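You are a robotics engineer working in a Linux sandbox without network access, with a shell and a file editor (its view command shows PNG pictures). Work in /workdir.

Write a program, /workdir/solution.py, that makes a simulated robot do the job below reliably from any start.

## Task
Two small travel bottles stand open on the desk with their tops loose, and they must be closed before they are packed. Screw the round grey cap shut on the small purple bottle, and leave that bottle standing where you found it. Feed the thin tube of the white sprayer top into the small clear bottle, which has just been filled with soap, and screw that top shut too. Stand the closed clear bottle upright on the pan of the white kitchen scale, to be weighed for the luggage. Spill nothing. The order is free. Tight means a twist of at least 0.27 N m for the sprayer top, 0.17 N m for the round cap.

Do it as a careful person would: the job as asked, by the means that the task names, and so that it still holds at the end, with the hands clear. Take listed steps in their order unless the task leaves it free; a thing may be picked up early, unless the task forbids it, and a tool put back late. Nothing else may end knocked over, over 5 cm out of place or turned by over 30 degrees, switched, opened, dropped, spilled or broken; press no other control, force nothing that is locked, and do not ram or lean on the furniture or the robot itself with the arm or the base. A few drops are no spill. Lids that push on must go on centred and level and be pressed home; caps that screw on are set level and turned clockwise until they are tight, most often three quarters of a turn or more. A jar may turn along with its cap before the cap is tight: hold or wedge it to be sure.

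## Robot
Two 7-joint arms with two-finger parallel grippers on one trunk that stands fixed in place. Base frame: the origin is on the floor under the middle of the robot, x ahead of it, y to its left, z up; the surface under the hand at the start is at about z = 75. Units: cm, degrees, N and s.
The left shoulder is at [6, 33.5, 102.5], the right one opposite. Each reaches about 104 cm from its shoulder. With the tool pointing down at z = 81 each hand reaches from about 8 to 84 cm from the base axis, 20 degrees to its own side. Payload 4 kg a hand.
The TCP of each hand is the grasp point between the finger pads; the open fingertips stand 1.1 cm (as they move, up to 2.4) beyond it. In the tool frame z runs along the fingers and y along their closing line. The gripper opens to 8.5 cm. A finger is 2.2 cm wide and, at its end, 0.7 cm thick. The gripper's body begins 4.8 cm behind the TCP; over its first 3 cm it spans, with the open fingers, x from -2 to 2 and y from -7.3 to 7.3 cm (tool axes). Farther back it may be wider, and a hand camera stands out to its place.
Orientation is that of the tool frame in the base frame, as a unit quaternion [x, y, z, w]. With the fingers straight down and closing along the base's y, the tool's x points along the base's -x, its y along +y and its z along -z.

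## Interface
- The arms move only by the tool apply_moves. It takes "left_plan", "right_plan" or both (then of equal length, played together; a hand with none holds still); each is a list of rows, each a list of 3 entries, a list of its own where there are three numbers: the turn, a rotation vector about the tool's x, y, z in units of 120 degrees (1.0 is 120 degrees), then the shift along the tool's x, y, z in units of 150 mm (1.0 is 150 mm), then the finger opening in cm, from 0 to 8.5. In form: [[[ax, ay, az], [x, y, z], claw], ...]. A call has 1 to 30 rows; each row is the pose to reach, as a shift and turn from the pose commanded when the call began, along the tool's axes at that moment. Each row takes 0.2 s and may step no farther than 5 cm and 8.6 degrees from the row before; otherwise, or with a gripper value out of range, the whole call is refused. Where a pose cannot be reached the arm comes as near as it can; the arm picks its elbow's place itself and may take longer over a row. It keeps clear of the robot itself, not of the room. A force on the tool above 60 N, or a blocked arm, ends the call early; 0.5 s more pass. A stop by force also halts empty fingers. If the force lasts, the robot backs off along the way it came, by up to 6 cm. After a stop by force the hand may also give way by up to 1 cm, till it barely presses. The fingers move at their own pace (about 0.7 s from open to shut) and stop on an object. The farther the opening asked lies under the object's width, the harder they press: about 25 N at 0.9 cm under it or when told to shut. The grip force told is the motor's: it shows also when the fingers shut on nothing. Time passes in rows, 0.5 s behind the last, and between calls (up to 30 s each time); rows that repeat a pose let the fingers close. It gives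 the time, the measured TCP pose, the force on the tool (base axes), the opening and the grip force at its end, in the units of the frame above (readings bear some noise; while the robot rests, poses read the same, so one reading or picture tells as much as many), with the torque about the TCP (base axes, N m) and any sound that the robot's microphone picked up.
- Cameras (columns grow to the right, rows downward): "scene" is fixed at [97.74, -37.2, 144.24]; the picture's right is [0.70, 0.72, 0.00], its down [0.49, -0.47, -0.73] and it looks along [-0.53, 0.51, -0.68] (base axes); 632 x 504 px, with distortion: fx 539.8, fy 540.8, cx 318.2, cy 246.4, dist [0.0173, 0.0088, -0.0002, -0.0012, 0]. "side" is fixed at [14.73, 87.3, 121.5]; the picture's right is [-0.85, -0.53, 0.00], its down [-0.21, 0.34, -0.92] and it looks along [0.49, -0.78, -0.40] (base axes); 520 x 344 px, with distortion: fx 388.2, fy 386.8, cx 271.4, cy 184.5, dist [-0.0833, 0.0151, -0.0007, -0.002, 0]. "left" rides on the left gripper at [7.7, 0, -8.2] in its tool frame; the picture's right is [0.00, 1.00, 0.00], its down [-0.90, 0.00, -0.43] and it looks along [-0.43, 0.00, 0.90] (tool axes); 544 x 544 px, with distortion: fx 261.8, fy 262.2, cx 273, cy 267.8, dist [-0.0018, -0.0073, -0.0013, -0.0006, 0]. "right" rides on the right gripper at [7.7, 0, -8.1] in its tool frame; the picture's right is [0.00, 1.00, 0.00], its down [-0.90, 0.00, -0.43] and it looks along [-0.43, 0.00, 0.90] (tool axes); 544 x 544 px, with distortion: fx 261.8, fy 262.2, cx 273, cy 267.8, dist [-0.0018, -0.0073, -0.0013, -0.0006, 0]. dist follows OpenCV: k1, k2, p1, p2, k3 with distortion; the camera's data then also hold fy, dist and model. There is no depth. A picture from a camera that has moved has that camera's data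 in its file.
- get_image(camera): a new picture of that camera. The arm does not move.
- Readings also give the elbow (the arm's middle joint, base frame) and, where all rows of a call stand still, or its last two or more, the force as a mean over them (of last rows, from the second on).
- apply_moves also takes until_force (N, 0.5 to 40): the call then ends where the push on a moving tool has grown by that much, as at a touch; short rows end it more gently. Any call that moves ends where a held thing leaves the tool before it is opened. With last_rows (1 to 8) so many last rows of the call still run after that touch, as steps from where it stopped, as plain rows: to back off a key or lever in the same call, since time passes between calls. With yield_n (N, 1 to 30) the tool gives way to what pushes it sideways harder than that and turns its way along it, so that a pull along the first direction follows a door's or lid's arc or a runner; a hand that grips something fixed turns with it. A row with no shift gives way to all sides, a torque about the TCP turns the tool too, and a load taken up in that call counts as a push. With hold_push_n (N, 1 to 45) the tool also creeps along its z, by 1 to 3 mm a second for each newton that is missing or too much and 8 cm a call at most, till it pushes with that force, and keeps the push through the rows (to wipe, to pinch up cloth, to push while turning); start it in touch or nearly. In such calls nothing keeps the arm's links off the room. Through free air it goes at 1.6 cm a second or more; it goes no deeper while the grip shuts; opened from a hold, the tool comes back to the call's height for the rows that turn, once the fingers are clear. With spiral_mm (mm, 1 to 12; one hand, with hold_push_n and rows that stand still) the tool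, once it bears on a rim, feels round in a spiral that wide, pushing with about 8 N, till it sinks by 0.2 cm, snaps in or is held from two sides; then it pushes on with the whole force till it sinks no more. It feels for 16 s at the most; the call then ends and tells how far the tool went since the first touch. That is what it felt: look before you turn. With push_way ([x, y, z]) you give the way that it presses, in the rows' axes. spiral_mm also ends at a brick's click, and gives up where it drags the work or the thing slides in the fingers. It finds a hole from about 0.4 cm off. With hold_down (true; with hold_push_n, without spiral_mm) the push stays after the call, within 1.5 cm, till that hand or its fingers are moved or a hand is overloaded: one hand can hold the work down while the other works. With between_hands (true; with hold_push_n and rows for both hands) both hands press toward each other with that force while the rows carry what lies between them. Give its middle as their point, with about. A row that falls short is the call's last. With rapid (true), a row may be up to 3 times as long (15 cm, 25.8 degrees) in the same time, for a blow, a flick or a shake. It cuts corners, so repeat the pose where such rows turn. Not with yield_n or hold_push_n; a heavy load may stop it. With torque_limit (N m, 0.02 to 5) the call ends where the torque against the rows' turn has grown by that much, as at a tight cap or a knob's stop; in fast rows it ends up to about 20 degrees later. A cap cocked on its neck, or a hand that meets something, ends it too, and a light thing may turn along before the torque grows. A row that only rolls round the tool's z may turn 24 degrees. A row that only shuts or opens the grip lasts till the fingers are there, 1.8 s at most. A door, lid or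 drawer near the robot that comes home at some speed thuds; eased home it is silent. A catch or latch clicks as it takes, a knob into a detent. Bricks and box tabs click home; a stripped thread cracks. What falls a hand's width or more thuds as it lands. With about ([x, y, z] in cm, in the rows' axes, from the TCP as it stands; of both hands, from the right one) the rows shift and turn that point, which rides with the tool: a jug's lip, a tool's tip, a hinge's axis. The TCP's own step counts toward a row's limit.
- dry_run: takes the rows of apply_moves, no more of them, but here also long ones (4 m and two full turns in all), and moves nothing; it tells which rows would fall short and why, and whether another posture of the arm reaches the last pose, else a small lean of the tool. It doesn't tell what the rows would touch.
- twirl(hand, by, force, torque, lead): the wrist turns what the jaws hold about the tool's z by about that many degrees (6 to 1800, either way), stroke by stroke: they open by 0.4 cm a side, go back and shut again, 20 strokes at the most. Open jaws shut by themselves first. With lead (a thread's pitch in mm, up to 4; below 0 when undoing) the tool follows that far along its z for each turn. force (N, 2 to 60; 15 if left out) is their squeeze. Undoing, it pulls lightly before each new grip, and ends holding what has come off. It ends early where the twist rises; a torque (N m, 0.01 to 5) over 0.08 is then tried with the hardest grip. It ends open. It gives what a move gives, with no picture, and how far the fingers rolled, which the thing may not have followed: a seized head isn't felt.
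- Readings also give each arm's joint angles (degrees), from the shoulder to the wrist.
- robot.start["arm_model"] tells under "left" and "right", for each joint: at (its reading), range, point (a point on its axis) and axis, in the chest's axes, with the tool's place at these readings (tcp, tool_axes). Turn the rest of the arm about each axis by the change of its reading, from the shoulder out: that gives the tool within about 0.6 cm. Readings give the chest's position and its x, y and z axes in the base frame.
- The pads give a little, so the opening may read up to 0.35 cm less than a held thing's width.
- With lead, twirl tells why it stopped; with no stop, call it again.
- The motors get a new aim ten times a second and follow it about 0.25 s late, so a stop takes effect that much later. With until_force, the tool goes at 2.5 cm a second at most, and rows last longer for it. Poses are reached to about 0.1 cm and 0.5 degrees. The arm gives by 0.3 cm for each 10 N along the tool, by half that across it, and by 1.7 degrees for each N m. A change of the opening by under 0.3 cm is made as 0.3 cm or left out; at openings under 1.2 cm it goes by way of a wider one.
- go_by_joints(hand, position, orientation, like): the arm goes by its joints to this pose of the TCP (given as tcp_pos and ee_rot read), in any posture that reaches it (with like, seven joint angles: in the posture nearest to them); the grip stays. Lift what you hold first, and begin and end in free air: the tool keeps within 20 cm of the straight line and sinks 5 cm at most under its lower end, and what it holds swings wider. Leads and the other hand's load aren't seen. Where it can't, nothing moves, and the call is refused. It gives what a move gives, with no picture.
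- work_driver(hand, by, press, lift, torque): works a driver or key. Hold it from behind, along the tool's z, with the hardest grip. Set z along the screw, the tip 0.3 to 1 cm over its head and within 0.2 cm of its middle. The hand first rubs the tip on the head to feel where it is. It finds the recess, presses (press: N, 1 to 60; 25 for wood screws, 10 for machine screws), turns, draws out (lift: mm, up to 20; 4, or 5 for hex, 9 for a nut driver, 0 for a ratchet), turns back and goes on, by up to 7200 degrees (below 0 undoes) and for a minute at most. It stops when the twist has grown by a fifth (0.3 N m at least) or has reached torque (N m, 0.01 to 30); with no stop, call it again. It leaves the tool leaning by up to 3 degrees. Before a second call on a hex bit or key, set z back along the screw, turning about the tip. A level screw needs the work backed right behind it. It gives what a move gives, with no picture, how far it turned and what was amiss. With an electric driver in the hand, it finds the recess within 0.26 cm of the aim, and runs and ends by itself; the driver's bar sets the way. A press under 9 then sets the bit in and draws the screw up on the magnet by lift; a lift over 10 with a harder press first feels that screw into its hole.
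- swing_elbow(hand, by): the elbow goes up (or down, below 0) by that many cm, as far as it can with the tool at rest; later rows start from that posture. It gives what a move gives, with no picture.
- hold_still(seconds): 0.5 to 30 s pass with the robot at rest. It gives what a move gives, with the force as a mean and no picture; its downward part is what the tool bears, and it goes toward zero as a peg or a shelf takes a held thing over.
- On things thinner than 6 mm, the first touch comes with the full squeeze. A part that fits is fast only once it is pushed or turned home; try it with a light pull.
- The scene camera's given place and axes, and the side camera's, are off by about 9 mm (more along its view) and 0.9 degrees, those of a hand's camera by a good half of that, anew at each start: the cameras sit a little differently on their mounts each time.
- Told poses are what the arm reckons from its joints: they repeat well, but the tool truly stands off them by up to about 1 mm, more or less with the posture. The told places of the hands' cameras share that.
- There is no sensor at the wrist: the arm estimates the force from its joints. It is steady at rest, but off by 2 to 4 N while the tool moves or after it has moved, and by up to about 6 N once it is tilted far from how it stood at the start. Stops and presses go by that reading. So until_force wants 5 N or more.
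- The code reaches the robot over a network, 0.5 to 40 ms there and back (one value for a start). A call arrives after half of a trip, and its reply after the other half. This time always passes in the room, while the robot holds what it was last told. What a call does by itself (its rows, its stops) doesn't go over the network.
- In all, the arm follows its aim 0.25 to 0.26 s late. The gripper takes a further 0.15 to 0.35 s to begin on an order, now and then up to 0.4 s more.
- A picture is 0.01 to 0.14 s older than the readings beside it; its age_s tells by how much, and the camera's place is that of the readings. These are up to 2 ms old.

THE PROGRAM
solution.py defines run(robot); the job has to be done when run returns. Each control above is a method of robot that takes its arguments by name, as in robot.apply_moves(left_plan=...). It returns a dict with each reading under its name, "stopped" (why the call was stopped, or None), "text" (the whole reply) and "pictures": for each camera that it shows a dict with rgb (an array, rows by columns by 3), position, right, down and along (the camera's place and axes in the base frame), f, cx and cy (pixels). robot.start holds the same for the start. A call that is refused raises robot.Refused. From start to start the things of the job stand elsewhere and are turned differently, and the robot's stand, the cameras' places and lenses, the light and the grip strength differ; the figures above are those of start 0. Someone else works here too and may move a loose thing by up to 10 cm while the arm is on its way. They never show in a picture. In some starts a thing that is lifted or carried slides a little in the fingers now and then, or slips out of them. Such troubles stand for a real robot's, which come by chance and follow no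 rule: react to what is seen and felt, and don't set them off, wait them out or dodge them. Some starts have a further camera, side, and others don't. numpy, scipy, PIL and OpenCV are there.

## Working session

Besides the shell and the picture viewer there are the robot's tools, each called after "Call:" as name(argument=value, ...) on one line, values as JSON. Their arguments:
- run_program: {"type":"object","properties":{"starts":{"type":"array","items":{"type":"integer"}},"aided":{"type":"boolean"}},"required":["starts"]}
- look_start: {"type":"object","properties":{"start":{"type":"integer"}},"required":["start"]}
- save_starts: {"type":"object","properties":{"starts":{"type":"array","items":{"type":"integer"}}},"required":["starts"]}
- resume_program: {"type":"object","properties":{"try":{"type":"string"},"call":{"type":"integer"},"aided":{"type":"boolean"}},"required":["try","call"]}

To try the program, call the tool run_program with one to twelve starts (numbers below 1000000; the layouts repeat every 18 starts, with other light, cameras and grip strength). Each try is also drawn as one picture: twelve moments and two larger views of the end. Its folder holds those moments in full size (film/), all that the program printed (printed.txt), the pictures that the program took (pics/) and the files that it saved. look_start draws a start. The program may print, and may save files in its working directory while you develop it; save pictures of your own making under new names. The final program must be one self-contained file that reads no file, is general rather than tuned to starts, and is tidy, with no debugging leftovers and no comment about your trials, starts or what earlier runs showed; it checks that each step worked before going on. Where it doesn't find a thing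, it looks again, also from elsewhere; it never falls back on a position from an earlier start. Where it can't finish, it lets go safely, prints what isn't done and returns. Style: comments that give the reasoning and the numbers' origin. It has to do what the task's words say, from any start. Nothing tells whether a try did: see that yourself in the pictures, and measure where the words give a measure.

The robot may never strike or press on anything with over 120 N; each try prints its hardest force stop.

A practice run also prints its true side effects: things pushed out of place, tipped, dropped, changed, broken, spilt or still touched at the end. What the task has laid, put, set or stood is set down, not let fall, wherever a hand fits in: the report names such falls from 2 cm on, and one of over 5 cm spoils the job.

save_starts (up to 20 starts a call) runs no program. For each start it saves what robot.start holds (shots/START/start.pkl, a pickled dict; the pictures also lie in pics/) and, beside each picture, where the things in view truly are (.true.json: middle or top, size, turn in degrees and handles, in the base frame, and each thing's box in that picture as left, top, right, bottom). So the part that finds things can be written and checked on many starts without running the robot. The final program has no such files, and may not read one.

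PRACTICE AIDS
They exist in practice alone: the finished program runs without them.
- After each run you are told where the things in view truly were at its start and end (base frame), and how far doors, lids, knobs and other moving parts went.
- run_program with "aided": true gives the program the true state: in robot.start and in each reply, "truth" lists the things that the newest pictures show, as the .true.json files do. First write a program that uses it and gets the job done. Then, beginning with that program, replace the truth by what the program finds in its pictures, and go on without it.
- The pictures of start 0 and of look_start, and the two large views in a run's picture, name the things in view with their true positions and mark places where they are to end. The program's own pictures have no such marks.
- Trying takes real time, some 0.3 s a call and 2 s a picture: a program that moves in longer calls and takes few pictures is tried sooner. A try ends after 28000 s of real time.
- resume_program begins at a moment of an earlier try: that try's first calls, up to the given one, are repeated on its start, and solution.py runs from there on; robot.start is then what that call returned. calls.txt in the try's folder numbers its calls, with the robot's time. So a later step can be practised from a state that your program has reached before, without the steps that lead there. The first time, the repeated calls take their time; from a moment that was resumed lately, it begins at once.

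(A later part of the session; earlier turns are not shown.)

```bash
cd /workdir; cat src/p3_see.py
```

```text
# ------------------------------------------------------------------------------------------------
# Seeing
# ------------------------------------------------------------------------------------------------

NEARBY = 14.0           # how far from its last place a thing is sought: someone may move it by 10


def lattice(*axes):
    return np.stack(np.meshgrid(*axes, indexing="ij"), -1).reshape(-1, len(axes))


def pad_outline(opening):
    """The edges of the finger pads that the hand's own camera sees, in the tool frame."""
    half, tip = opening / 2, fingertip(opening)
    return np.vstack([edge for s in (1, -1) for edge in (
        line((0.6, s * (half + 0.12), tip - 0.5), (0.6, s * (half + 0.55), tip - 0.5), 5, -s * 0.5),
        line((-0.5, s * half, tip), (0.5, s * half, tip), 5),
        line((-1.1, s * half, tip - 3.4), (-1.1, s * half, tip - 0.7), 8),
        line((1.1, s * (half + 0.65), tip - 1.1), (1.1, s * (half + 0.65), tip - 0.5), 3),
        line((-1.1, s * (half + 0.1), tip - 3.75), (-1.1, s * (half + 0.4), tip - 3.75), 2))])


def tinted(views, thing, poses):
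    """How well the thing's colours show at each of the poses."""
    return sum(weight * evidence(views, points, poses, tint) for points, tint, weight in thing.lie.spots)


def bare_desk(views):
    """Those of the places within easy reach that show as white desk with a hand's width round them."""
    places = lattice(np.arange(44.0, 68.0, 4.0), np.arange(-32.0, 33.0, 4.0), [DESK])
    around = np.vstack([circles(6.0, [0], 16), circles(3.0, [0], 6)])
    return list(places[evidence(views, around, Pose(places, np.tile(np.eye(3), (len(places), 1, 1))), "pale") > 0.8])


def freedoms(shifts, turns=()):
    """Rows of a shift (cm) and a rotation vector (degrees): how far a pose may be off, either way."""
    return np.array([[*shift, 0, 0, 0] for shift in shifts] + [[0, 0, 0, *vector] for vector in turns])


def snap(views, outline, pose, free, pivot, doubt=0.05):
    """The pose within those freedoms at which the views best show the outline, and how well they do.

    Turns go about the pivot. Using a freedom to the full costs doubt, so what does not show stays put.
    """
    def poses(rows):
        twists = rows @ free
        turns = turn(twists[:, 3:])
        return Pose(pivot + twists[:, :3] + turns @ (pose.p - pivot), turns @ pose.R)

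    def score(sigma):
        return lambda rows: evidence(views, outline, poses(rows), sigma) - doubt * (rows ** 2).sum(1)

    count = len(free)
    rows = np.random.default_rng(0).uniform(-1, 1, (2 * 5 ** count + 200, count))
    rows *= np.linspace(0.3, 1.0, len(rows))[:, None] ** 0.5
    rows, scores = climb(score(2.2), rows[np.argsort(-score(2.2)(rows))[:16]], np.full(count, 0.35), 4, 25 * count)
    rows, scores = climb(score(1.2), rows, np.full(count, 0.1), 3, 15 * count)
    best = poses(rows[[scores.argmax()]])
    return Pose(best.p[0], best.R[0]), evidence(views, outline, best, 1.2)[0] * (1 + 0.5 / len(views))


def anchor(view, bottle, outline):
    """Shift the view's camera so that it sees the held bottle just where that is thought to be.

    What is then measured in the view is measured against the bottle, and the camera's errors cancel.
    """
    ray = unit(bottle.place + 6.0 * UP - view.camera.p)
    across = unit(np.cross(ray, view.camera.R[:, 1]))
    free = freedoms([0.6 * across, 0.6 * np.cross(ray, across)])
    seen, _ = snap([view], outline, bottle.pose, free, bottle.place)
    view.camera = shifted(view.camera, bottle.place - seen.p)


class Eyes:
    """Finds things with the hands' cameras; the fixed ones are too far off to show a clear bottle well."""

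    def __init__(self, link, scale):
        self.link, self.scale = link, scale
        self.cameras = {}       # for each hand: how far its camera sits off its told place, and its white
        self.doubts = []        # things and the places where a close look did not bear them out

    def shoot(self, hand):
        view = View(self.link.robot.get_image(camera=hand.side)["pictures"][hand.side], hand.pose, hand.opening)
        if hand.side in self.cameras:
            view.settle(*self.cameras[hand.side])
        return view

    def calibrate(self, hand, views):
        """The cameras sit about 0.5 off their told places; the hand's own pads show by how much."""
        if hand.side in self.cameras or not views:
            return
        mount = np.zeros(3)
        for reach, count, sigma in ((1.7, 23, 2.0), (0.3, 11, 1.0), (0.08, 9, 1.0)):
            mounts = mount + lattice(*[np.linspace(-reach, reach, count)] * 3)
            fits = np.zeros(len(mounts))
            for view in views:
                pads = Pose(view.tool.p - mounts @ view.tool.R.T, view.tool.R[None])
                fits += view.match(pad_outline(view.opening), pads, sigma)[0].mean(1)
            mount = mounts[fits.argmax()]
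        # The desk is the brightest thing without a colour of its own.
        colours = np.log(np.vstack([view.rgb[::4, ::4].reshape(-1, 3) for view in views]).astype(np.float32) + 8)
        colours = colours[np.ptp(colours, axis=1) < 0.35]
        white = np.median(colours[colours[:, 1] >= np.percentile(colours[:, 1], 70)], axis=0)
        self.cameras[hand.side] = (mount, white)
        for view in views:
            view.settle(mount, white)

    # ---- things at rest

    def resting(self, thing, rows):
        return thing.resting(rows, None if thing is self.scale else self.scale)

    def score(self, thing, views, rows, outline, sigma):
        """How well the views together show the thing with that outline at each of the rows (x, y, yaw)."""
        poses = self.resting(thing, rows)
        return evidence(views, outline, poses, sigma) + tinted(views, thing, poses)

    def verdict(self, thing, views, row, luck=0.0):
        """The same for one row, where each view may be off by 0.3: the cameras are not known better.

        luck is what a wrong place may gain by chance in one view; over more views it evens out.
        """
        slack = np.linspace(-0.3, 0.3, 7)
        poses, total, count = self.resting(thing, row + lattice(slack, slack, [0])), 0.0, 0.0
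        for view in views:
            fit, weight = (part.sum(1) for part in view.match(thing.lie.outline, poses, 1.0))
            total, count = total + fit.max(), count + weight[fit.argmax()]
        size, colours = len(thing.lie.outline), tinted(views, thing, self.resting(thing, row[None]))[0]
        return (total - luck * size) / max(count, 0.75 * size) + colours

    def refine(self, thing, views, rows, sketch):
        """From rows in steps of 0.5 to the best rows near those that the sketch fits best."""
        rows = rows[distinct(rows, self.score(thing, views, rows, sketch[::2], 2.2), 1.0, 5 + len(rows) // 120)]
        spread = np.array([0.5, 0.5, 0.5 * thing.lie.yaw_per_cm])
        rows, _ = climb(lambda rows: self.score(thing, views, rows, thing.lie.outline, 1.8), rows, spread, 3)
        return climb(lambda rows: self.score(thing, views, rows, thing.lie.outline, 1.0), rows, spread / 3, 4, 30)

    def nearby(self, thing, views):
        """The best row within about 1.5 of where the thing is thought to be."""
        steps = np.linspace(-1.5, 1.5, 9)
        rows = thing.row(thing.pose) + lattice(steps, steps, np.unique(steps * 0.6 * thing.lie.yaw_per_cm))
        rows, scores = self.refine(thing, views, rows, thing.lie.outline)
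        return rows[scores.argmax()]

    def doubted(self, thing, row):
        return sum(other is thing and np.linalg.norm(place - row[:2]) < 1.0 for other, place in self.doubts)

    def search(self, thing, views, others):
        """The best row for the thing in its circle, clear of the others, and its verdict."""
        places = lattice(np.arange(28.0, 102.0, 0.5), np.arange(-52.0, 62.0, 0.5), [0.0])     # all that is looked at
        places = places[np.linalg.norm(places[:, :2] - thing.circle[0], axis=1) < thing.circle[1]]
        for other in others:
            if other is not self.scale:
                places = places[np.linalg.norm(places[:, :2] - other.place[:2], axis=1) > other.radius + 0.5]
        if len(thing.lie.yaws) > 1:     # its first spots do not hang on the yaw, and rule out most places
            points, tint, _ = thing.lie.spots[0]
            places = places[evidence(views, points, self.resting(thing, places), tint) > 0.25]
        rows = (places[:, None] + np.outer(thing.lie.yaws, UP)).reshape(-1, 3)
        if not len(rows):
            return None, 0.0
        parts = np.array_split(rows, len(thing.lie.yaws))
        rough = np.concatenate([self.score(thing, views, part, thing.lie.sketch[::3], 3.0) for part in parts])
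        rows, _ = self.refine(thing, views, rows[np.argsort(-rough)[:20000]], thing.lie.sketch)
        verdicts = [self.verdict(thing, views, row, luck=0.25) for row in rows]
        best = np.argmax([verdict - 0.08 * self.doubted(thing, row) for row, verdict in zip(rows, verdicts)])
        note("search", thing.name, thing.upset, rows[best].round(2), np.sort(verdicts)[::-1][:3].round(2), err(thing, rows[best]))
        return rows[best], verdicts[best]

    def find(self, things, views, leniency):
        """Give each thing its pose, or None where the views do not show it."""
        for thing in things:
            if thing.pose is not None:
                thing.forget(NEARBY)
        for thing in things:
            others, finds = [other for other in things if other.pose is not None], []
            for upset in range(len(thing.lies) if thing.touched else 1):
                thing.upset = upset
                row, verdict = self.search(thing, views, others)
                finds.append((verdict / thing.lie.found, upset, row))
            proof, thing.upset, row = max(finds)
            # In a small circle little else looks like it, so less proof will do.
            if proof > leniency * (0.75 if thing.circle[1] <= NEARBY else 1.0):
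                thing.pose = thing.lying(row, None if thing is self.scale else self.scale)

    def confirm(self, thing, views, insist=True):
        """Check in the last view that the thing is still where it was, and place it better from all.

        A place that was doubted before and then found again by a search needs less proof.
        """
        was, row = thing.row(thing.pose), self.nearby(thing, views)
        verdict = self.verdict(thing, views[-1:], row)
        note("confirm", thing.name, "%.2f" % verdict, (row - was).round(2), err(thing, row))
        if verdict > thing.lie.still_there - 0.1 * self.doubted(thing, was):
            thing.pose = thing.lying(row, None if thing is self.scale else self.scale)
        elif insist:
            self.doubts.append((thing, was[:2]))
            raise Setback(f"the {thing.name} is not where it was")

    # ---- things in a hand

    def sight_stood(self, hand):
        """Place the bottle that the hand has just shut on: the pads have centred it between them."""
        bottle, tool = hand.held, hand.pose
        across = tool.R[:, 1]
        along = unit(np.cross(across, UP))
        pose = shifted(bottle.pose, -((bottle.place - tool.p) @ across) * across)
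        seen, _ = snap([self.shoot(hand)], bottle.outline, pose, freedoms([0.6 * along, 0.3 * across]), pose.p)
        bottle.pose = shifted(pose, ((seen.p - pose.p) @ along) * along)
        hand.in_hand = seen_from(tool, bottle.pose)
        note("stood", err(bottle, bottle.place))

    def sight_carried(self, hand):
        """See whether the bottle has slid or tipped between the pads."""
        pose, _ = self.held_pose(hand.held.outline, self.shoot(hand), None, hand.in_hand)
        note("carried", (seen_from(hand.pose, pose).p - hand.in_hand.p).round(2), pose.R[:, 2].round(2))
        hand.in_hand = seen_from(hand.pose, pose)

    def pair(self, *hands):
        """The views of two hands that work together, each without the other's finger."""
        views = [self.shoot(hand) for hand in hands]
        for view, other in zip(views, hands[::-1]):
            view.blank_finger(other.pose, other.opening)
        return views

    def sight_top(self, hand, holder):
        """Measure the top in the hand against the bottle in the holder."""
        own, beside = self.pair(hand, holder)
        for view in (own, beside):
            anchor(view, holder.held, holder.held.outline)
        pose, fit = self.held_pose(hand.held.in_air, own, beside, hand.in_hand)
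        note("top", "%.2f" % fit, (seen_from(hand.pose, pose).p - hand.in_hand.p).round(2), pose.R[:, 2].round(2), err2(hand.held, holder.held, pose))
        if fit < 0.3:       # a top whose outline is met scores about twice that
            raise Setback(f"the {hand.held.name} does not sit in the fingers as it should")
        hand.in_hand = seen_from(hand.pose, pose)

    def held_pose(self, outline, own, beside, in_hand):
        """Where the thing in the hand is, and how well it shows; it can slide and tip between the pads.

        The hand's own view tells little along its line of sight; the view from beside adds that.
        """
        pose, hinge = carried(own.tool, in_hand), own.tool.R[:, 1]
        pads = own.tool.p + own.tool.R[:, 2]
        ray = unit(np.cross(np.cross(hinge, pads - own.camera.p), hinge))
        across = np.cross(ray, hinge)
        if beside is None:
            return snap([own], outline, pose, freedoms([1.2 * across, 0.6 * ray], [12 * hinge]), pads, 0.1)
        pose, _ = snap([own], outline, pose, freedoms([1.0 * across, 0.4 * hinge], [2.0 * ray]), pads)
        pose, _ = snap([own, beside], outline, pose, freedoms([1.2 * ray], [12 * hinge]), pads)
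        free = freedoms([0.25 * across, 0.25 * hinge, 0.25 * ray], [2.0 * hinge, 2.0 * ray])
        return snap([own, beside], outline, pose, free, pose.p + 2.0 * pose.R[:, 2], 0.02)
```

```bash
cd /workdir; cat src/p4_plan.py
```

```text
# ------------------------------------------------------------------------------------------------
# Planning: which hand does what, and from which side
# ------------------------------------------------------------------------------------------------

STROKE = 80.0           # of the wrist; a longer one would swing the knuckles into the holder's camera
CAP_GRIP = 1.3          # fingertips this far above the cap's rim stay clear of the holder's fingers

Station = namedtuple("Station", "cost holder worker hold")
Relay = namedtuple("Relay", "cost hand take lay pose")


def laden_boxes(opening, held, in_hand):
    """The room that a hand takes up, with the tube if what it holds is the sprayer top."""
    if not isinstance(held, Sprayer):
        return hand_boxes(opening)
    tube = (in_hand.p + np.outer(np.linspace(2.0, Sprayer.TUBE, 5), in_hand.R[:, 2])) * [1, 0, 1]
    return np.vstack([hand_boxes(opening), np.stack([tube - [0.5, 0, 0.5], tube + 0.5], 1)])


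def lifted(pose, boxes):
    """The pose raised till the whole hand is at SAFE_HEIGHT."""
    lowest = (box_points(boxes, 2) @ pose.R.T + pose.p)[:, 2].min()
    return shifted(pose, max(0.0, DESK + SAFE_HEIGHT - lowest) * UP)


def side_route(place, azimuth, pitch, height):
    """Down to a grasp on a bottle's side, with the bottle 1 cm beyond the TCP, mid pad."""
    R = aim(azimuth, pitch)
    grasp = Pose(place + height * UP - R[:, 2], R)
    return [lifted(shifted(grasp, -5.0 * R[:, 2]), hand_boxes(Bottle.OPEN)),
            shifted(grasp, -4.0 * R[:, 2] + 2.5 * UP), grasp]


def side_grasps(hand, bottle, routes, costs, room, others):
    """Plans for such routes. As they shut, the pads must not catch one of the others that lies by the bottle."""
    grasps = stacked([route[-1] for route in routes])
    gaps = np.min([others.hand_gap(grasps, hand_boxes(opening)[:2])
                   for opening in np.linspace(2 * bottle.radius, Bottle.OPEN, 3)], axis=0)
    # The grasp is shifted after a close look at the bottle alone, so the errors of both places add up.
    costs = np.where(gaps < MARGIN, np.inf, costs + 6 * np.maximum(0, 2 * MARGIN - gaps))
    return hand.choose(routes, hand_boxes(Bottle.OPEN), room, costs)


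def cap_route(pose, azimuth):
    """Straight down to the standing cap."""
    grasp = Pose(pose.p + (CAP_GRIP + fingertip(2 * Cap.radius)) * UP, aim(azimuth, 90))
    return [shifted(grasp, SAFE_HEIGHT * UP), shifted(grasp, 4.0 * UP), grasp]


def sprayer_route(pose, way, lean, by_hood):
    """Down to the collar, or to the hood where the collar is hemmed in.

    The hand leans by lean toward the hood (below 0, toward the tube). With way 1 its camera is on
    the tube's side, with -1 opposite.
    """
    level = unit(pose.R[:, 2] * [1, 1, 0])
    R, a = aim(azimuth_of(way * level), 90 - way * lean), np.radians(lean)
    # The pads' lower corner stops 0.25 over the desk. Their front corner goes so far that they
    # cover the collar, or stays just behind it.
    front = pose.p + level * (-1.05 if by_hood else 0.95 + lean / 100)
    front[2] = pose.p[2] - Sprayer.on_side.rest.p[2] + 0.25 + 2.2 * max(np.sin(a), 0.0)
    grasp = Pose(front - R @ [way * 1.1, 0, fingertip(2 * Sprayer.radius)], R)
    back = abs(lean) / 9
    return [shifted(grasp, -back * R[:, 2] + (SAFE_HEIGHT - back * np.cos(a)) * UP),
            shifted(grasp, -3.0 * R[:, 2] + 1.5 * UP), grasp]


def slant_route(grasp):
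    """Down, and at last along the fingers, to a grasp on a top."""
    near = shifted(grasp, -3.0 * grasp.R[:, 2] + 1.5 * UP)
    return [lifted(shifted(near, -2.0 * grasp.R[:, 2]), hand_boxes(Cap.OPEN)), near, grasp]


def pick_routes(top, pose, anyhow):
    """Routes to a top that lies at that pose, each with its cost; the handiest first."""
    if top.upset:
        # To turn it, the hand pitches over between 30 and 133, where the plug and the camera just clear
        # the desk. So do the pads, if the top's middle is no more than 0.6 behind the fingertips.
        yaw, middle = top.row(pose)[2], pose.p + top.GRIPS[top.upset] * pose.R[:, 2]
        tools = [(aim(yaw + aside, pitch), cost) for aside in range(0, 360, 180 if top.lie.yaw_per_cm else 30)
                 for pitch, cost in ((30, 0.0), (45, 0.0), (80, 2.0), (120, 0.0), (133, 0.0))]
        return [(slant_route(Pose(middle - (fingertip(2 * top.radius) - 0.6) * R[:, 2], R)), cost) for R, cost in tools]
    if isinstance(top, Cap):
        return [(cap_route(pose, azimuth), 0.0) for azimuth in range(0, 360, 30)]
    if anyhow:
        return [(sprayer_route(pose, way, lean, by_hood), 2.0 * by_hood + abs(lean) / 15)
                for lean in (-35, -20, 5, 20, 35, 45) for way in (1, -1) for by_hood in {False, lean > 0}]
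    # A lean of about 45 degrees leaves the hand a good slope both here and over the bottle.
    # The hood is only pushed on, so it is no handle for setting the top on.
    return [(sprayer_route(pose, 1, lean, False), cost) for lean, cost in ((45, 0.0), (37, 0.6))]


def placing(in_hand, place, axis, R):
    """The tool pose, with axes as near to R as can be, that has a held thing at place and along axis."""
    now = R @ in_hand.R[:, 2]
    hinge = np.cross(now, axis)
    R = turn(unit(hinge + 1e-12) * np.degrees(np.arctan2(np.linalg.norm(hinge), now @ axis))) @ R
    return Pose(place - R @ in_hand.p, R)


def feed_route(in_hand, place, azimuth):
    """With the tube down from over the bottle to the seat, and away along the fingers' own line.

    The hand has tipped over for this, so its camera is underneath and sees the tube and the mouth.
    """
    tube = in_hand.R[:, 2]
    R = aim(azimuth + 180, np.degrees(np.arctan2(tube[2], -tube[0])))
    seat = placing(in_hand, place + Sprayer.seat.p, -UP, R)
    return [shifted(seat, (SAFE_HEIGHT + Sprayer.TUBE) * UP - Sprayer.seat.p), seat, *way_off(seat)]


def way_off(seat):
    """Back from a seated sprayer top till the pads, 3.8 long, have left its collar; then up."""
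    away = shifted(seat, -3.5 * seat.R[:, 2] + 1.0 * UP)
    return [shifted(seat, 1.0 * UP), away, lifted(away, hand_boxes(4.0))]


def screw_route(place, holder_azimuth):
    """From above down to the top and through one stroke, with the camera away from the holder.

    At 9.3 over the bottle's foot the TCP is about as low as it gets with either top.
    """
    first, last = (aim(holder_azimuth + s * STROKE / 2, 90) for s in (1, -1))
    return [Pose(place + 17.0 * UP, first), Pose(place + 9.3 * UP, first),
            Pose(place + 9.3 * UP, last), Pose(place + 17.0 * UP, last)]


def look_routes(place):
    """Poses that have the place 26 below the camera and 20 degrees up its picture, clear of the fingers."""
    routes = []
    for pitch in (60, 72, 85):
        for azimuth in (0, -30, 30):
            R = aim(azimuth, pitch)         # the camera sits at [7.7, 0, -8.15] and looks 25.5 degrees steeper
            camera = place + 26.0 * (UP - heading(azimuth) / np.tan(np.radians(pitch + 5.5)))
            routes.append([Pose(camera - R @ [7.7, 0, -8.15], R)] * 2)
    return routes


@contextmanager
def supposed(thing, **states):
    """Within this the thing is taken to be in those states."""
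    real = {name: getattr(thing, name) for name in states}
    vars(thing).update(states)
    try:
        yield
    finally:
        vars(thing).update(real)


class Planner:
    """Weighs grasps and routes. A cost is a posture's strain, plus a little for each thing that is less safe."""

    def __init__(self, hands, things, scale):
        self.hands, self.things, self.scale = hands, things, scale
        self.on_desk = []           # places seen bare, or where things have stood: the desk lies between them

    def room(self, skip=(), arm=None):
        """The things but those in skip and those in a hand; with arm, also that arm and what it holds."""
        held = [hand.held for hand in self.hands if hand is not arm]
        things = [thing for thing in self.things if thing not in skip and thing not in held]
        room = Room(np.vstack([thing.points() for thing in things]), scale=self.scale)
        return room if arm is None else room.with_arm(arm.chain, arm.joints, arm.opening)

    def inside(self, place):
        """How far a place lies inside the part of the desk that is known."""
        known = self.on_desk + [t.place for t in self.things if t.place is not None]
        if self.scale.place is not None:
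            known = known + list((self.scale.points() + self.scale.place) / 2)      # it may overhang
        hull = cv2.convexHull(np.array(known, np.float32)[:, :2].copy())
        return cv2.pointPolygonTest(hull, (float(place[0]), float(place[1])), True)

    def picks(self, hand, top, room, anyhow=False):
        """Ways to take the top so that it can be set on its bottle, or with anyhow in whatever way."""
        routes, costs = zip(*pick_routes(top, top.pose, anyhow))
        return hand.choose(routes, hand_boxes(top.OPEN), room, costs)

    def feeds(self, hand, in_hand, place, holder_azimuth, room):
        """Ways to feed the tube in; at right angles to the holder the two cameras tell the most."""
        angles = [sign * angle for sign in (1, -1) for angle in (90, 105, 120, 135, 150)]
        routes = [feed_route(in_hand, place, holder_azimuth + angle) for angle in angles]
        costs = [(abs(angle) - 90) / 60 for angle in angles]
        return hand.choose(routes, hand_boxes(3.6), room, costs, margin=0.5)

    def station(self, bottle, place, good_enough=3.0):
        """The easiest way to close the bottle at that place, or None."""
        top, others = bottle.top, self.room(skip=[bottle])
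        if top.upset and not bottle.capped:
            return None
        room = Room(np.vstack([others.points, bottle.hull + place]), scale=others.scale)
        emptied = self.room(skip=[bottle, top])
        # (pitch, height): the flatter the holder, the more room above; the plug under it needs 1.2.
        grips = [(22, 3.1, 0.0)] + ([] if isinstance(top, Sprayer) else [(20, 4.7, 2.0)])
        kinds = [(azimuth, *grip) for azimuth in range(-110, 111, 10) for grip in grips]
        routes = [side_route(place, *kind[:3]) for kind in kinds]
        best = None
        for holder in self.hands:
            worker = holder.other
            upright = [screw_route(place, azimuth) for azimuth in (-60, 60)]
            if not worker.choose(upright, hand_boxes(4.2), Room([])):
                continue
            if not bottle.capped and not self.picks(worker, top, room):
                continue
            for hold in side_grasps(holder, bottle, routes, [kind[3] for kind in kinds], room, others):
                if best and (hold.cost >= best.cost or best.cost < good_enough):
                    break
                arm = (holder.chain, hold.last, 2 * bottle.radius)
                cost = hold.cost + self.work(worker, bottle, place, kinds[hold.index][0],
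                                             room.with_arm(*arm), emptied, emptied.with_arm(*arm))
                if cost < (best.cost if best else np.inf):
                    best = Station(cost, holder, worker, hold)
        return best

    def screws(self, hand, place, holder_azimuth, emptied, beside_holder):
        """Ways to screw the top down."""
        # How the two hands lie to each other is fixed and leaves room; only the arms need checking.
        room = Room(emptied.points, beside_holder.balls, emptied.scale)
        return hand.choose([screw_route(place, holder_azimuth)], hand_boxes(4.2), room)

    def work(self, hand, bottle, place, holder_azimuth, room, emptied, beside_holder):
        """What the second hand's part costs with the holder in place."""
        screws = self.screws(hand, place, holder_azimuth, emptied, beside_holder)
        top = bottle.top
        if not screws or bottle.capped:
            return screws[0].cost if screws else np.inf
        for pick in self.picks(hand, top, room):
            if not isinstance(top, Sprayer):
                return screws[0].cost + pick.cost
            feeds = self.feeds(hand, seen_from(pick.route[-1], top.pose), place, holder_azimuth, beside_holder)
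            if feeds:
                return screws[0].cost + pick.cost + feeds[0].cost
        return np.inf

    def free_spots(self, thing, xs):
        """Places on the known desk with room round them, each with a cost: the way there and the crowding."""
        points = self.room(skip=[thing]).points
        for spot in (np.array([x, y, DESK]) for x in xs for y in range(-32, 33, 4)):
            free = np.linalg.norm(points[:, :2] - spot[:2], axis=1).min()
            if free > 5.5 and self.inside(spot) > -1.0 and floor_under(spot, self.scale, 4.0) == DESK:
                yield spot, np.linalg.norm(spot - thing.place) / 15 - min(free, 12) / 4

    def work_spots(self, bottle):
        """Free places where the bottle can be closed, the best first; both arms reach (56, 0) best."""
        spots = [(cost + np.linalg.norm(spot[:2] - [56, 0]) / 12, *spot)
                 for spot, cost in self.free_spots(bottle, range(44, 72, 4))
                 if np.linalg.norm(spot - bottle.place) > 2]
        found = []
        for cost, *spot in sorted(spots)[:24]:
            station = self.station(bottle, np.array(spot), good_enough=5.0)
            if station:
                found.append((station.cost + cost, *spot))
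            if len(found) >= 3:
                break
        return [np.array(spot) for _, *spot in sorted(found)]

    def handy_poses(self, top):
        """Free poses at which a hand could readily take the top in its present lie, each with a cost."""
        yaws = range(-80, 81, 20) if top.lie.yaw_per_cm else (0,)
        spots = [(spot, yaw, cost) for spot, cost in self.free_spots(top, range(52, 77, 4)) for yaw in yaws]
        poses, costs = [top.lying(np.append(spot[:2], yaw), None) for spot, yaw, _ in spots], {}
        routes, room = [pick_routes(top, pose, False)[0][0] for pose in poses], self.room(skip=[top])
        for hand in self.hands:
            for plan in hand.choose(routes, hand_boxes(top.OPEN), room, [cost for *_, cost in spots]):
                costs[plan.index] = min(plan.cost, costs.get(plan.index, np.inf))
        return [(poses[i], cost) for i, cost in costs.items()]

    def lays(self, hand, top, take, goals, height):
        """Ways to go on from that grasp, at that height, and lay the top down at one of the goals."""
        grasp, kinds = take.route[-1], []
        grip = seen_from(top.pose, grasp)
        for pose, cost in goals:
            # A top is round, so it may come down with any roll that leaves the closing line level.
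            for R in pose.R @ turn(np.outer(range(0, 360, 30), UP)):
                down = carried(Pose(pose.p, R), grip)
                if abs(down.R[2, 1]) < 0.1 and down.R[2, 2] < -0.4:
                    kinds.append((cost + np.linalg.norm(turn_between(grasp.R, down.R)) / 90, pose, down))
        kinds = sorted(kinds, key=lambda kind: kind[0])[:80]
        routes = [[shifted(grasp, height * UP), shifted(down, height * UP), *slant_route(down)[::-1]]
                  for *_, down in kinds]
        room = self.room(skip=[top]).with_arm(hand.other.chain, hand.other.rest_posture, WIDE)
        plans = hand.choose(routes, laden_boxes(top.OPEN, top, seen_from(grasp, top.pose)), room,
                            [kind[0] for kind in kinds], start=take.last)
        return [Relay(take.cost + lay.cost, hand, take, lay, kinds[lay.index][1]) for lay in plans]

    def relay(self, bottle, upset):
        """The easiest way to give the bottle's top a handy place in that lie, or None."""
        top, room = bottle.top, self.room()
        takes = [(hand, take) for hand in self.hands for take in self.picks(hand, top, room, anyhow=True)[:20]]
        with supposed(top, upset=upset):
            goals = self.handy_poses(top)
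        for height in (3.0, SAFE_HEIGHT):       # from low down a top that slips does not bounce away
            ways, best = [way for hand, take in takes for way in self.lays(hand, top, take, goals, height)], {}
            for way in sorted(ways, key=lambda way: way.cost):
                best.setdefault(id(way.pose), way)
            for way in list(best.values())[:12]:
                with supposed(top, upset=upset, pose=way.pose):
                    if upset or self.station(bottle, bottle.place) or self.work_spots(bottle):
                        return way
        return None

    def far_spots(self, bottle, place):
        """Free places for a bottle that must be out of the way of that place, the best first."""
        spots = [(cost - min(np.linalg.norm(spot - place), 25) / 3, *spot)
                 for spot, cost in self.free_spots(bottle, range(44, 72, 4))]
        return [np.array(spot) for _, *spot in sorted(spots)[:6]]

    def carries(self, hand, bottle, grasp, posture, goal, turns, room, high=False):
        """Ways to carry the bottle upright to goal: low, so that it stays standing if it slips."""
        start, points = bottle.place, room.points
        aside = np.cross(UP, unit(goal - start + 1e-6))
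        bends = [(part, s * offset) for offset in (6, 12, 19) for s in (1, -1) for part in (0.25, 0.5, 0.75)]
        on_scale = max(start[2], goal[2]) > DESK + 1
        # At 3.4 it still clears the scale when it has slid down in the fingers by a centimetre or so.
        heights = [3.4, 4.4] if on_scale else [1.2, 3.4, 4.4]
        for height in [SAFE_HEIGHT] if high else heights:
            routes, costs = [], []
            for part, offset in [(0.5, 0)] + bends:
                corners = np.array([start, start + part * (goal - start) + offset * aside, goal])
                corners[:, 2] = DESK + height
                line = np.vstack([np.linspace(a, b, 25) for a, b in zip(corners, corners[1:])])
                tall = points[points[:, 2] > DESK + height - 1.3]
                gaps = np.linalg.norm(line[:, None, :2] - tall[:, :2], axis=2).min(1, initial=99) - bottle.radius
                if gaps.min() < min(1.5, gaps[0] - 0.1, gaps[-1] - 0.1) or self.inside(corners[1]) < -3:
                    continue
                for by in turns:
                    poses = [Pose(at + turn(t * by * UP) @ (grasp.p - start), turn(t * by * UP) @ grasp.R)
                             for at, t in zip([*corners, goal], (0, part, 1, 1))]
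                    back = shifted(poses[-1], -4.0 * poses[-1].R[:, 2] + 2.5 * UP)
                    routes.append([grasp, *poses, back, lifted(back, hand_boxes(Bottle.OPEN))])
                    costs.append(abs(offset) / 10 + abs(by) / 90 + height / 3)
                if len(routes) >= 5 * len(turns):
                    break
            plans = hand.choose(routes, hand_boxes(Bottle.OPEN), room, costs, start=posture)
            if plans:
                return plans
        return []

    def removal(self, bottle, goal, turns, high):
        """The hand and the grasp that take the bottle to goal most easily, or None."""
        kinds = [(azimuth, pitch, cost) for azimuth in range(-75, 76, 15)
                 for pitch, cost in ((40, 0.0), (30, 0.3), (50, 0.5), (22, 1.0))]
        routes = [side_route(bottle.place, azimuth, pitch, 4.0) for azimuth, pitch, _ in kinds]
        # The clutter stands at the back of the desk, so a grasp from the front is the safest.
        costs = [cost + (azimuth / 60) ** 2 for azimuth, _, cost in kinds]
        room, emptied = self.room(), self.room(skip=[bottle])
        grasps = [(plan.cost, i, plan.index, plan) for i, hand in enumerate(self.hands)
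                  for plan in side_grasps(hand, bottle, routes, costs, room, emptied)[:8]]
        best = None
        for cost, i, _, plan in sorted(grasps):
            if best and cost + 1.5 > best[0]:
                break
            hand = self.hands[i]
            carries = self.carries(hand, bottle, plan.route[-1], plan.last, goal, turns,
                                   emptied.with_arm(hand.other.chain, hand.other.rest_posture, WIDE), high)
            if carries and (not best or cost + carries[0].cost < best[0]):
                best = (cost + carries[0].cost, hand, plan)
        return best and best[1:]
```

```bash
cd /workdir; cat src/p5_job.py
```

```text
# ------------------------------------------------------------------------------------------------
# The job
# ------------------------------------------------------------------------------------------------

ANY_TURN = (0, -25, 25, -50, 50, -75, 75)      # of a carried bottle about its own axis
ATTEMPTS = 6            # for each stage
EMPTY = 1.2             # fingers that have shut farther hold none of the things
PITCH = 2.5             # mm a turn, of both threads
# Where to feel for a top's seat: the collar has only 0.15 of play on the neck.
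PROBES = np.vstack([circles(0.0, [0], 1), circles(0.2, [0], 6), circles(0.0, [0], 1), circles(0.4, [0], 12)])
# Places to look at, for the left hand; the right one takes their mirror images. A picture takes in
# 50 by 30 of the desk, so each place within the arms' reach shows in four or more.
LOOKS = [(46, 26), (63, 26), (80, 24), (80, -6), (63, -6), (46, -6)]
MORE_LOOKS = [(38, 8), (38, 40), (55, 42), (72, 40), (88, 8), (72, 8), (55, 8)]


class Job:
    """The stages and their steps. After a setback the hands let go, look afresh and begin that stage again."""

    def __init__(self, robot):
        self.link = Link(robot)
        self.hands = left, right = [Hand(self.link, side) for side in ("left", "right")]
        left.other, right.other = right, left
        self.cap, self.sprayer, self.scale = Cap(), Sprayer(), Scale()
        self.purple, self.clear = purple_bottle(self.cap), clear_bottle(self.sprayer)
        self.things = [self.scale, self.purple, self.clear, self.sprayer, self.cap]
        self.planner = Planner(self.hands, self.things, self.scale)
        self.eyes = Eyes(self.link, self.scale)
        self.purple_home = None     # where the purple bottle belongs, once it has been moved

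    # ---- getting about

    def boxes(self, hand):
        return laden_boxes(hand.opening, hand.held, hand.in_hand)

    def travel(self, hand, plan):
        """Go to the plan's first pose; the other hand makes way unless it is down at work."""
        other = hand.other
        if not other.way_out:
            try:
                self.park(other)
            except Setback:         # this hand may be what hems it in
                self.park(hand)
                self.park(other)
        hand.travel(plan.route[0], plan.first, self.boxes(hand), self.planner.room(arm=other))

    def park(self, hand):
        if np.linalg.norm(hand.pose.p - hand.rest.p) > 3:
            hand.travel(hand.rest, hand.rest_posture, self.boxes(hand), self.planner.room(arm=hand.other))

    def descend(self, hand, goal, **options):
        hand.way_out.append(hand.pose)
        hand.move(goal, **options)

    def withdraw(self, hand):
        way, hand.way_out = hand.way_out[::-1], []
        if way:
            hand.move(*way)

    def touch_down(self, hand, goal):
        """Lower the hand to goal or till it bears on something; gives how far it stayed above."""
        for _ in range(8):
            before, way = hand.pose.p[2], between(hand.pose, goal, 0.2, 2)
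            stopped = hand.play(hand.rows(way[:30]), until_force=8)
            # The force reads up to 4 N off while the arm moves, so a stop counts once it recurs.
            if stopped and (hand.pose.p[2] - goal.p[2] < 0.45 or before - hand.pose.p[2] < 0.15):
                break
            if not stopped and len(way) <= 30:
                break
        return hand.pose.p[2] - goal.p[2]

    # ---- looking

    def look(self, hand, place):
        """A list with a view of the place from above, or an empty one if this hand cannot get there."""
        room = self.planner.room(arm=hand.other) if hand.other.way_out else Room([])
        for plan in hand.choose(look_routes(place), self.boxes(hand), room, [0.0, 0.5, 0.5] * 3)[:2]:
            try:
                self.travel(hand, plan)
            except Refusal:
                continue
            return [self.eyes.shoot(hand)]
        return []

    def survey(self):
        """Find all things afresh; if one is missing, look again from other places."""
        seated = [bottle.top for bottle in (self.purple, self.clear) if bottle.capped]
        sought = [thing for thing in self.things if thing not in seated]
        views = []
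        for places, leniency in ((LOOKS, 1.0), (MORE_LOOKS, 0.85)):
            for hand, side in zip(self.hands, (1, -1)):
                if hand.asked < WIDE:
                    hand.grip(WIDE)
                own = [view for x, y in places for view in self.look(hand, np.array([x, side * y, DESK]))]
                self.eyes.calibrate(hand, own)
                views += own
            self.planner.on_desk += bare_desk(views)
            self.eyes.find(sought, views, leniency)
            missing = [thing for thing in sought if thing.pose is None]
            if not missing:
                return
            for thing in missing:
                if isinstance(thing, Top):      # it may have rolled
                    thing.forget()

    def check_scale(self):
        """See from above, with the nearer of the free hands, that the scale is still where it was."""
        for hand in sorted(self.hands, key=lambda hand: np.linalg.norm(hand.pose.p - self.scale.place)):
            views = [] if hand.held else self.look(hand, self.scale.place)
            if views:
                self.eyes.confirm(self.scale, views)
                return

    def need(self, *things):
        for thing in things:
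            if thing.pose is None:
                raise Unfinished(f"the {thing.name} is nowhere to be seen")

    # ---- taking and carrying

    def grasp(self, hand, thing, plan):
        """Go down the plan's route, looking before each leg, and shut the fingers on the thing."""
        planned = thing.pose
        hand.grip(thing.OPEN)
        self.travel(hand, plan)
        views = []
        for leg, goal in enumerate(plan.route[1:] + plan.route[-1:]):
            arrived = leg == len(plan.route) - 1
            views.append(self.eyes.shoot(hand))
            self.eyes.confirm(thing, views, insist=not arrived)     # from so near, a top hides its bottle
            goal = carried(thing.pose, seen_from(planned, goal))
            if not arrived:
                self.descend(hand, goal, step=2.0)
            elif np.linalg.norm(goal.p - hand.pose.p) > 0.1:
                hand.move(goal)
        thing.touched = True
        if not thing.WIDTHS[0] < hand.grip(0) < thing.WIDTHS[1]:
            hand.grip(thing.OPEN)
            self.eyes.doubts += [(thing, thing.row(thing.pose)[:2])] * 2
            raise Setback(f"the fingers did not shut on the {thing.name}")
        p, R = seen_from(hand.pose, thing.pose)
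        # The pads have centred it and turned it into their plane.
        R = turn(np.degrees(np.cross(R[:, 2], unit(R[:, 2] * [1, 0, 1])))) @ R
        hand.held, hand.in_hand, hand.taken_by = thing, Pose(p * [1, 0, 1], R), plan
        self.planner.on_desk.append(thing.place)

    def hold(self, hand, bottle, plan):
        """Take the bottle from the side and leave it standing."""
        self.grasp(hand, bottle, plan)
        self.eyes.sight_stood(hand)

    def let_go(self, hand):
        wider = Bottle.OPEN if isinstance(hand.held, Bottle) else min(hand.opening + 1.6, WIDE)
        hand.held = None
        hand.grip(wider)
        self.withdraw(hand)

    def leave(self, hand):
        """Let go of a thing that has been set down, and see that it stays."""
        thing = hand.held
        self.let_go(hand)
        self.eyes.confirm(thing, [self.eyes.shoot(hand)])

    def carry(self, hand, bottle, plan, goal):
        """Take the held bottle along the plan's route, gently so that nothing slops, and stand it down."""
        _, *way, down, back, up = plan.route
        hand.way_out = [lifted(hand.pose, self.boxes(hand))]
        hand.move(way[0], step=0.7)
        for pose in way[1:]:
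            hand.way_out = []
            hand.move(pose, step=1.6, angle=5)
        self.eyes.sight_carried(hand)
        down = placing(hand.in_hand, goal, UP, down.R)
        hand.move(Pose(np.append(down.p[:2], max(hand.pose.p[2], down.p[2] + 0.6)), down.R))
        # Feel for the floor right down to the desk, in case the scale has been moved away.
        floor = DESK - 0.7 + self.touch_down(hand, shifted(down, (DESK - 0.7 - goal[2]) * UP))
        note("floor", floor - goal[2])
        bottle.pose = Pose(goal, np.eye(3))
        hand.way_out = [up, back]
        if abs(floor - goal[2]) > 0.9:      # half the scale's height
            self.let_go(hand)
            raise Setback(f"the {bottle.name} did not come to stand where it should")
        self.leave(hand)

    def carry_on(self, hand, bottle, goal, turns, high=False):
        """Carry the held bottle to goal and stand it there, if this grasp allows."""
        other = hand.other
        self.park(other)
        plans = self.planner.carries(hand, bottle, hand.pose, hand.joints, goal, turns,
                                     self.planner.room(arm=other), high)
        if plans:
            self.carry(hand, bottle, plans[0], goal)
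        return bool(plans)

    def remove(self, bottle, goals):
        """Take the bottle to the first of the goals that can be got to, and tell whether there was one."""
        turns = (0,) if bottle is self.purple else ANY_TURN     # the purple one is to end as it stood
        for high in (False, True):
            for goal in goals:
                found = self.planner.removal(bottle, goal, turns, high)
                if found:
                    hand, plan = found
                    self.hold(hand, bottle, plan)
                    if bottle is self.purple and self.purple_home is None:
                        self.purple_home = bottle.place
                    if not self.carry_on(hand, bottle, goal, turns, high):
                        raise hand.dead_end(f"no way for the {bottle.name}")
                    return True
        return False

    # ---- closing a bottle

    def close(self, bottle):
        """Close the bottle where it stands if both hands get at it there, else at a free spot."""
        if bottle.top.pose is None and bottle.turned is not None:
            bottle.capped = True        # a top that was lost on its way may well have fallen onto the neck
        self.need(*[bottle] if bottle.capped else [bottle, bottle.top])
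        station, moves = self.planner.station(bottle, bottle.place), 0
        while not station:
            if moves == 6 or not self.make_room(bottle):
                raise Unfinished(f"no two hands get at the {bottle.name} and its top")
            station, moves = self.planner.station(bottle, bottle.place), moves + 1
        holder, worker = station.holder, station.worker
        self.hold(holder, bottle, station.hold)
        if not bottle.capped:
            bottle.turned = 0.0
            (self.set_cap if bottle is self.purple else self.feed_sprayer)(worker, holder, bottle)
        if not worker.way_out:
            self.reach_top(worker, holder, bottle)
        self.screw(worker, bottle)
        self.park(worker)
        return holder

    def make_room(self, bottle):
        """Turn a top that has fallen the wrong way, or take the bottle to where both hands get at it. Failing that,
        lay its top elsewhere, or else set aside a bottle that hems them in. Tells whether anything could be done."""
        upset = 0 if bottle.capped else bottle.top.upset
        if self.relay(bottle, upset - 1) if upset else self.remove(bottle, self.planner.work_spots(bottle)):
            return True
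        if not bottle.capped and self.relay(bottle, upset):
            return True
        place = bottle.place if bottle.capped else bottle.top.place
        near = [other for other in (self.purple, self.clear)        # within the length of a hand
                if other.pose is not None and 0 < np.linalg.norm(other.place - place) < 18]
        return any(self.remove(other, self.planner.far_spots(other, place))
                   for other in sorted(near, key=lambda other: np.linalg.norm(other.place - place)))

    def relay(self, bottle, upset):
        """Lay the bottle's top down in a handier place, in that lie. Tells whether there was a way."""
        way, top = self.planner.relay(bottle, upset), bottle.top
        if not way:
            return False
        hand, (up, over, down, *way_out) = way.hand, way.lay.route
        self.grasp(hand, top, way.take)
        hand.way_out = [lifted(hand.pose, self.boxes(hand))]
        hand.move(Pose(np.append(hand.pose.p[:2], up.p[2]), up.R), over, shifted(down, UP), step=1.5)
        self.touch_down(hand, down)
        top.pose, top.upset, hand.way_out = way.pose, upset, way_out[::-1]
        self.leave(hand)
        return True

    def pick(self, hand, top, plan):
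        """Take the top, and lift it straight off the desk before the hand backs away."""
        self.grasp(hand, top, plan)
        hand.way_out[1:] = [shifted(hand.pose, 3.0 * UP)]
        self.withdraw(hand)

    def screw_plan(self, hand, holder, bottle):
        plans = self.planner.screws(hand, bottle.place, azimuth_of(holder.pose.R[:, 2]),
                                    self.planner.room(skip=[bottle.top]), self.planner.room(arm=holder))
        if not plans:
            raise holder.dead_end(f"no way to the top of the {bottle.name}")
        return plans[0]

    def lower_top(self, hand, holder, bottle, R, gaps):
        """Bring the held top down by those gaps over its seat, aiming anew with both cameras at each."""
        def over(gap):
            return placing(hand.in_hand, bottle.place + bottle.top.seat.p + gap * UP, bottle.top.seat.R[:, 2], R)

        for gap in gaps:
            self.descend(hand, over(gap), step=1.0)
            for _ in range(3):
                self.eyes.sight_top(hand, holder)
                off = np.linalg.norm(over(gap).p - hand.pose.p)
                if off > 0.05:
                    hand.move(over(gap), step=1.0)
                if off < 0.5:
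                    break
        hand.way_out.append(hand.pose)
        self.feel_for_seat(hand, over(0.0))
        bottle.capped, hand.held = True, None
        bottle.top.forget()

    def feel_for_seat(self, hand, seat):
        """Lower the top onto the neck. If it stays on the rim, try again a little to the sides."""
        rim = -np.inf
        for k, aside in enumerate(PROBES):
            if k:
                hand.move(shifted(hand.pose, 0.9 * UP), shifted(hand.pose, 0.9 * UP + aside - PROBES[k - 1]), step=0.5)
            height = self.touch_down(hand, shifted(seat, aside - 0.4 * UP)) - 0.4
            note("short", aside.round(2), "%.2f" % height)
            # On the rim the cap stands 0.85 over its seat and the collar 0.55; heights are seen to 0.2.
            if height > 1.5 or hand.opening < hand.held.WIDTHS[0]:
                break
            if height < max(0.27, rim - 0.35):
                return
            rim = max(rim, height)
        raise Setback(f"the {hand.held.name} does not go on")

    def set_cap(self, hand, holder, bottle):
        screw = self.screw_plan(hand, holder, bottle)
        picks = self.planner.picks(hand, self.cap, self.planner.room(arm=holder))
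        if not picks:
            raise holder.dead_end("no way to take the round cap")
        self.pick(hand, self.cap, picks[0])
        self.travel(hand, screw)
        self.lower_top(hand, holder, bottle, screw.route[0].R, (3.0,))      # lower down the cap hides the neck
        hand.way_out = [shifted(hand.pose, 7.5 * UP)]

    def feed_sprayer(self, hand, holder, bottle):
        room = self.planner.room(skip=[self.sprayer, bottle], arm=holder)
        for pick in self.planner.picks(hand, self.sprayer, self.planner.room(arm=holder)):
            feeds = self.planner.feeds(hand, seen_from(pick.route[-1], self.sprayer.pose), bottle.place,
                                       azimuth_of(holder.pose.R[:, 2]), room)
            if feeds:
                break
        else:
            raise holder.dead_end("no way to feed the tube in")
        self.pick(hand, self.sprayer, pick)
        self.travel(hand, feeds[0])
        entry = bottle.mouth + Sprayer.TUBE - Sprayer.seat.p[2]         # the tube's tip is level with the mouth
        self.lower_top(hand, holder, bottle, feeds[0].route[0].R, (entry + 2.0, entry + 0.7))
        hand.way_out = way_off(hand.pose)[::-1]
        hand.grip(hand.opening + 1.1)
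        self.withdraw(hand)

    def reach_top(self, hand, holder, bottle):
        """Take the top that sits on the bottle from above; its width tells that it is there."""
        top, plan = bottle.top, self.screw_plan(hand, holder, bottle)
        hand.grip(Cap.OPEN)
        self.travel(hand, plan)
        self.descend(hand, Pose(bottle.place + 12.5 * UP, plan.route[0].R))
        hand.asked = 2 * top.radius + 1.2
        # The fingertips go to the collar's lower rim, or to CAP_GRIP over the cap's.
        tips = top.seat.p[2] + (CAP_GRIP - 0.3 if top is self.cap else -0.7)
        hand.move(Pose(bottle.place + (tips + fingertip(2 * top.radius)) * UP, plan.route[0].R), step=1.0)
        hand.way_out = [shifted(hand.pose, 7.5 * UP)]
        if hand.grip(0) < 2 * top.radius - 0.35:       # the bare necks are 0.6 or more narrower
            bottle.capped, bottle.turned = False, None
            raise Setback(f"the {top.name} is not on its bottle")

    def stroke(self, hand, first, way, twist):
        """Turn the top by one stroke, on (way 1) or off (-1), and roll the open hand back to first.

        Gives how far the fingers turned, and whether the twist stopped them.
        """
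        if way < 0:
            hand.roll(STROKE)
        reply = self.link.call("twirl", hand=hand.side, by=way * STROKE, force=15, torque=twist, lead=way * PITCH)
        hand.asked = hand.opening
        if reply["stopped"] and "twist" not in reply["stopped"]:
            raise Setback(f"the {hand.side} hand was stopped: {reply['stopped']}")
        back = turn_between(hand.pose.R, first.R)[2]
        if abs(back) > 20:
            hand.roll(back)
        return reply["fingers rolled"], bool(reply["stopped"])

    def screw(self, hand, bottle):
        """Turn the top stroke by stroke till the twist has stopped the wrist several times in a row."""
        top, first = bottle.top, hand.pose
        twist, firm = top.TWIST, 0
        for _ in range(18):     # the longer thread takes 7 strokes; the rest is for finding its start
            rolled, stopped = self.stroke(hand, first, 1, twist)
            bottle.turned += rolled
            firm = 0 if not stopped else firm + 1 if rolled < 25 else 1
            note("stroke", bottle.turned, rolled, stopped, twist)
            if firm == top.PULLS:
                break
            # Past the thread's end it is the bottle that turns: a weak grip holds it to about 0.4 N m.
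            if rolled >= 25 and bottle.turned > top.THREAD + STROKE:
                twist = max(twist - 0.04, 0.8 * top.TWIST)
        else:
            raise Setback(f"the {top.name} does not get tight")
        if bottle.turned < top.THREAD / 2:
            for _ in range(int(bottle.turned / STROKE) + 2):    # back off, so that it drops level
                self.stroke(hand, first, -1, 1.5 * twist)
            bottle.turned = 0.0
            raise Setback(f"the {top.name} went on askew")
        bottle.tight = True
        self.withdraw(hand)

    # ---- the stages

    def close_purple(self):
        if not self.purple.tight:
            self.leave(self.close(self.purple))
        self.need(self.purple)

    def put_back(self):
        """Bring the purple bottle back to where it was found, if it had to be moved."""
        if self.purple_home is not None:
            self.need(self.purple)
            if np.linalg.norm(self.purple.place - self.purple_home) > 1:
                if not self.remove(self.purple, [self.purple_home]):
                    raise Unfinished("no hand can take it there")
            self.purple_home = None

    def close_clear(self):
        """The holder keeps the bottle, so that it can go straight on to the scale."""
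        if not self.clear.tight:
            self.close(self.clear)

    def weigh(self):
        if not self.clear.tight:
            raise Unfinished("it is not closed")
        self.need(self.clear, self.scale)
        if np.linalg.norm(self.clear.place - self.scale.pan) > 3:
            self.check_scale()
            holder = next((hand for hand in self.hands if hand.held), None)
            if not holder or not self.carry_on(holder, self.clear, self.scale.pan, ANY_TURN):
                self.release()
                if not self.remove(self.clear, [self.scale.pan]):
                    raise Unfinished("no hand can take it there")
            self.check_scale()

    def put_down(self, hand):
        """Set down what the hand still holds: a bottle where it is, a top where it came from."""
        if isinstance(hand.held, Bottle):
            foot = carried(hand.pose, hand.in_hand).p
            height = foot[2] - floor_under(foot, self.scale, hand.held.radius)
            hand.held.pose = Pose(foot - height * UP, np.eye(3))
            if height > 0.2 and hand.opening > EMPTY:
                self.touch_down(hand, shifted(hand.pose, -(height + 0.3) * UP))
            back = shifted(hand.pose, -4.0 * hand.pose.R[:, 2] + 2.5 * UP)
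            hand.way_out = hand.way_out or [lifted(back, hand_boxes(Bottle.OPEN)), back]
        elif hand.opening < EMPTY:
            hand.held.forget()
        else:
            self.withdraw(hand)
            self.travel(hand, hand.taken_by)
            self.descend(hand, shifted(hand.taken_by.route[-1], 2.0 * UP))
            self.touch_down(hand, hand.taken_by.route[-1])

    def release(self):
        """Empty both hands and lift them clear, the one that works on a top first."""
        for hand in sorted(self.hands, key=lambda hand: isinstance(hand.held, Bottle)):
            for _ in range(3):
                try:
                    if hand.held:
                        self.put_down(hand)
                    if hand.held or hand.way_out:
                        self.let_go(hand)
                    if lifted(hand.pose, self.boxes(hand)).p[2] > hand.pose.p[2] + 1.5:
                        hand.move(lifted(hand.pose, self.boxes(hand)))
                    break
                except Setback as trouble:
                    print("While letting go:", trouble)

    def run(self):
        goals = {self.close_purple: "closing the purple bottle",
                 self.put_back: "standing the purple bottle where it was found",
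                 self.close_clear: "closing the clear bottle",
                 self.weigh: "standing the clear bottle on the scale"}
        surveyed, reasons = False, {}
        for stage in (self.close_purple, self.put_back, self.close_clear, self.weigh, self.put_back):
            for _ in range(ATTEMPTS):
                before = reasons.get(stage)
                try:
                    if not surveyed:
                        self.survey()
                    surveyed, reasons[stage] = True, None
                    stage()
                    break
                except (Setback, Unfinished) as trouble:
                    print(f"Trouble in {goals[stage]}: {trouble}")
                    surveyed, reasons[stage] = False, str(trouble)
                    self.release()
                    if isinstance(trouble, Unfinished) and str(trouble) == before:     # a fresh look has not helped
                        break
        self.release()
        for stage, reason in reasons.items():
            if reason:
                print(f"Not done: {goals[stage]} ({reason})")


def run(robot):
    Job(robot).run()
```

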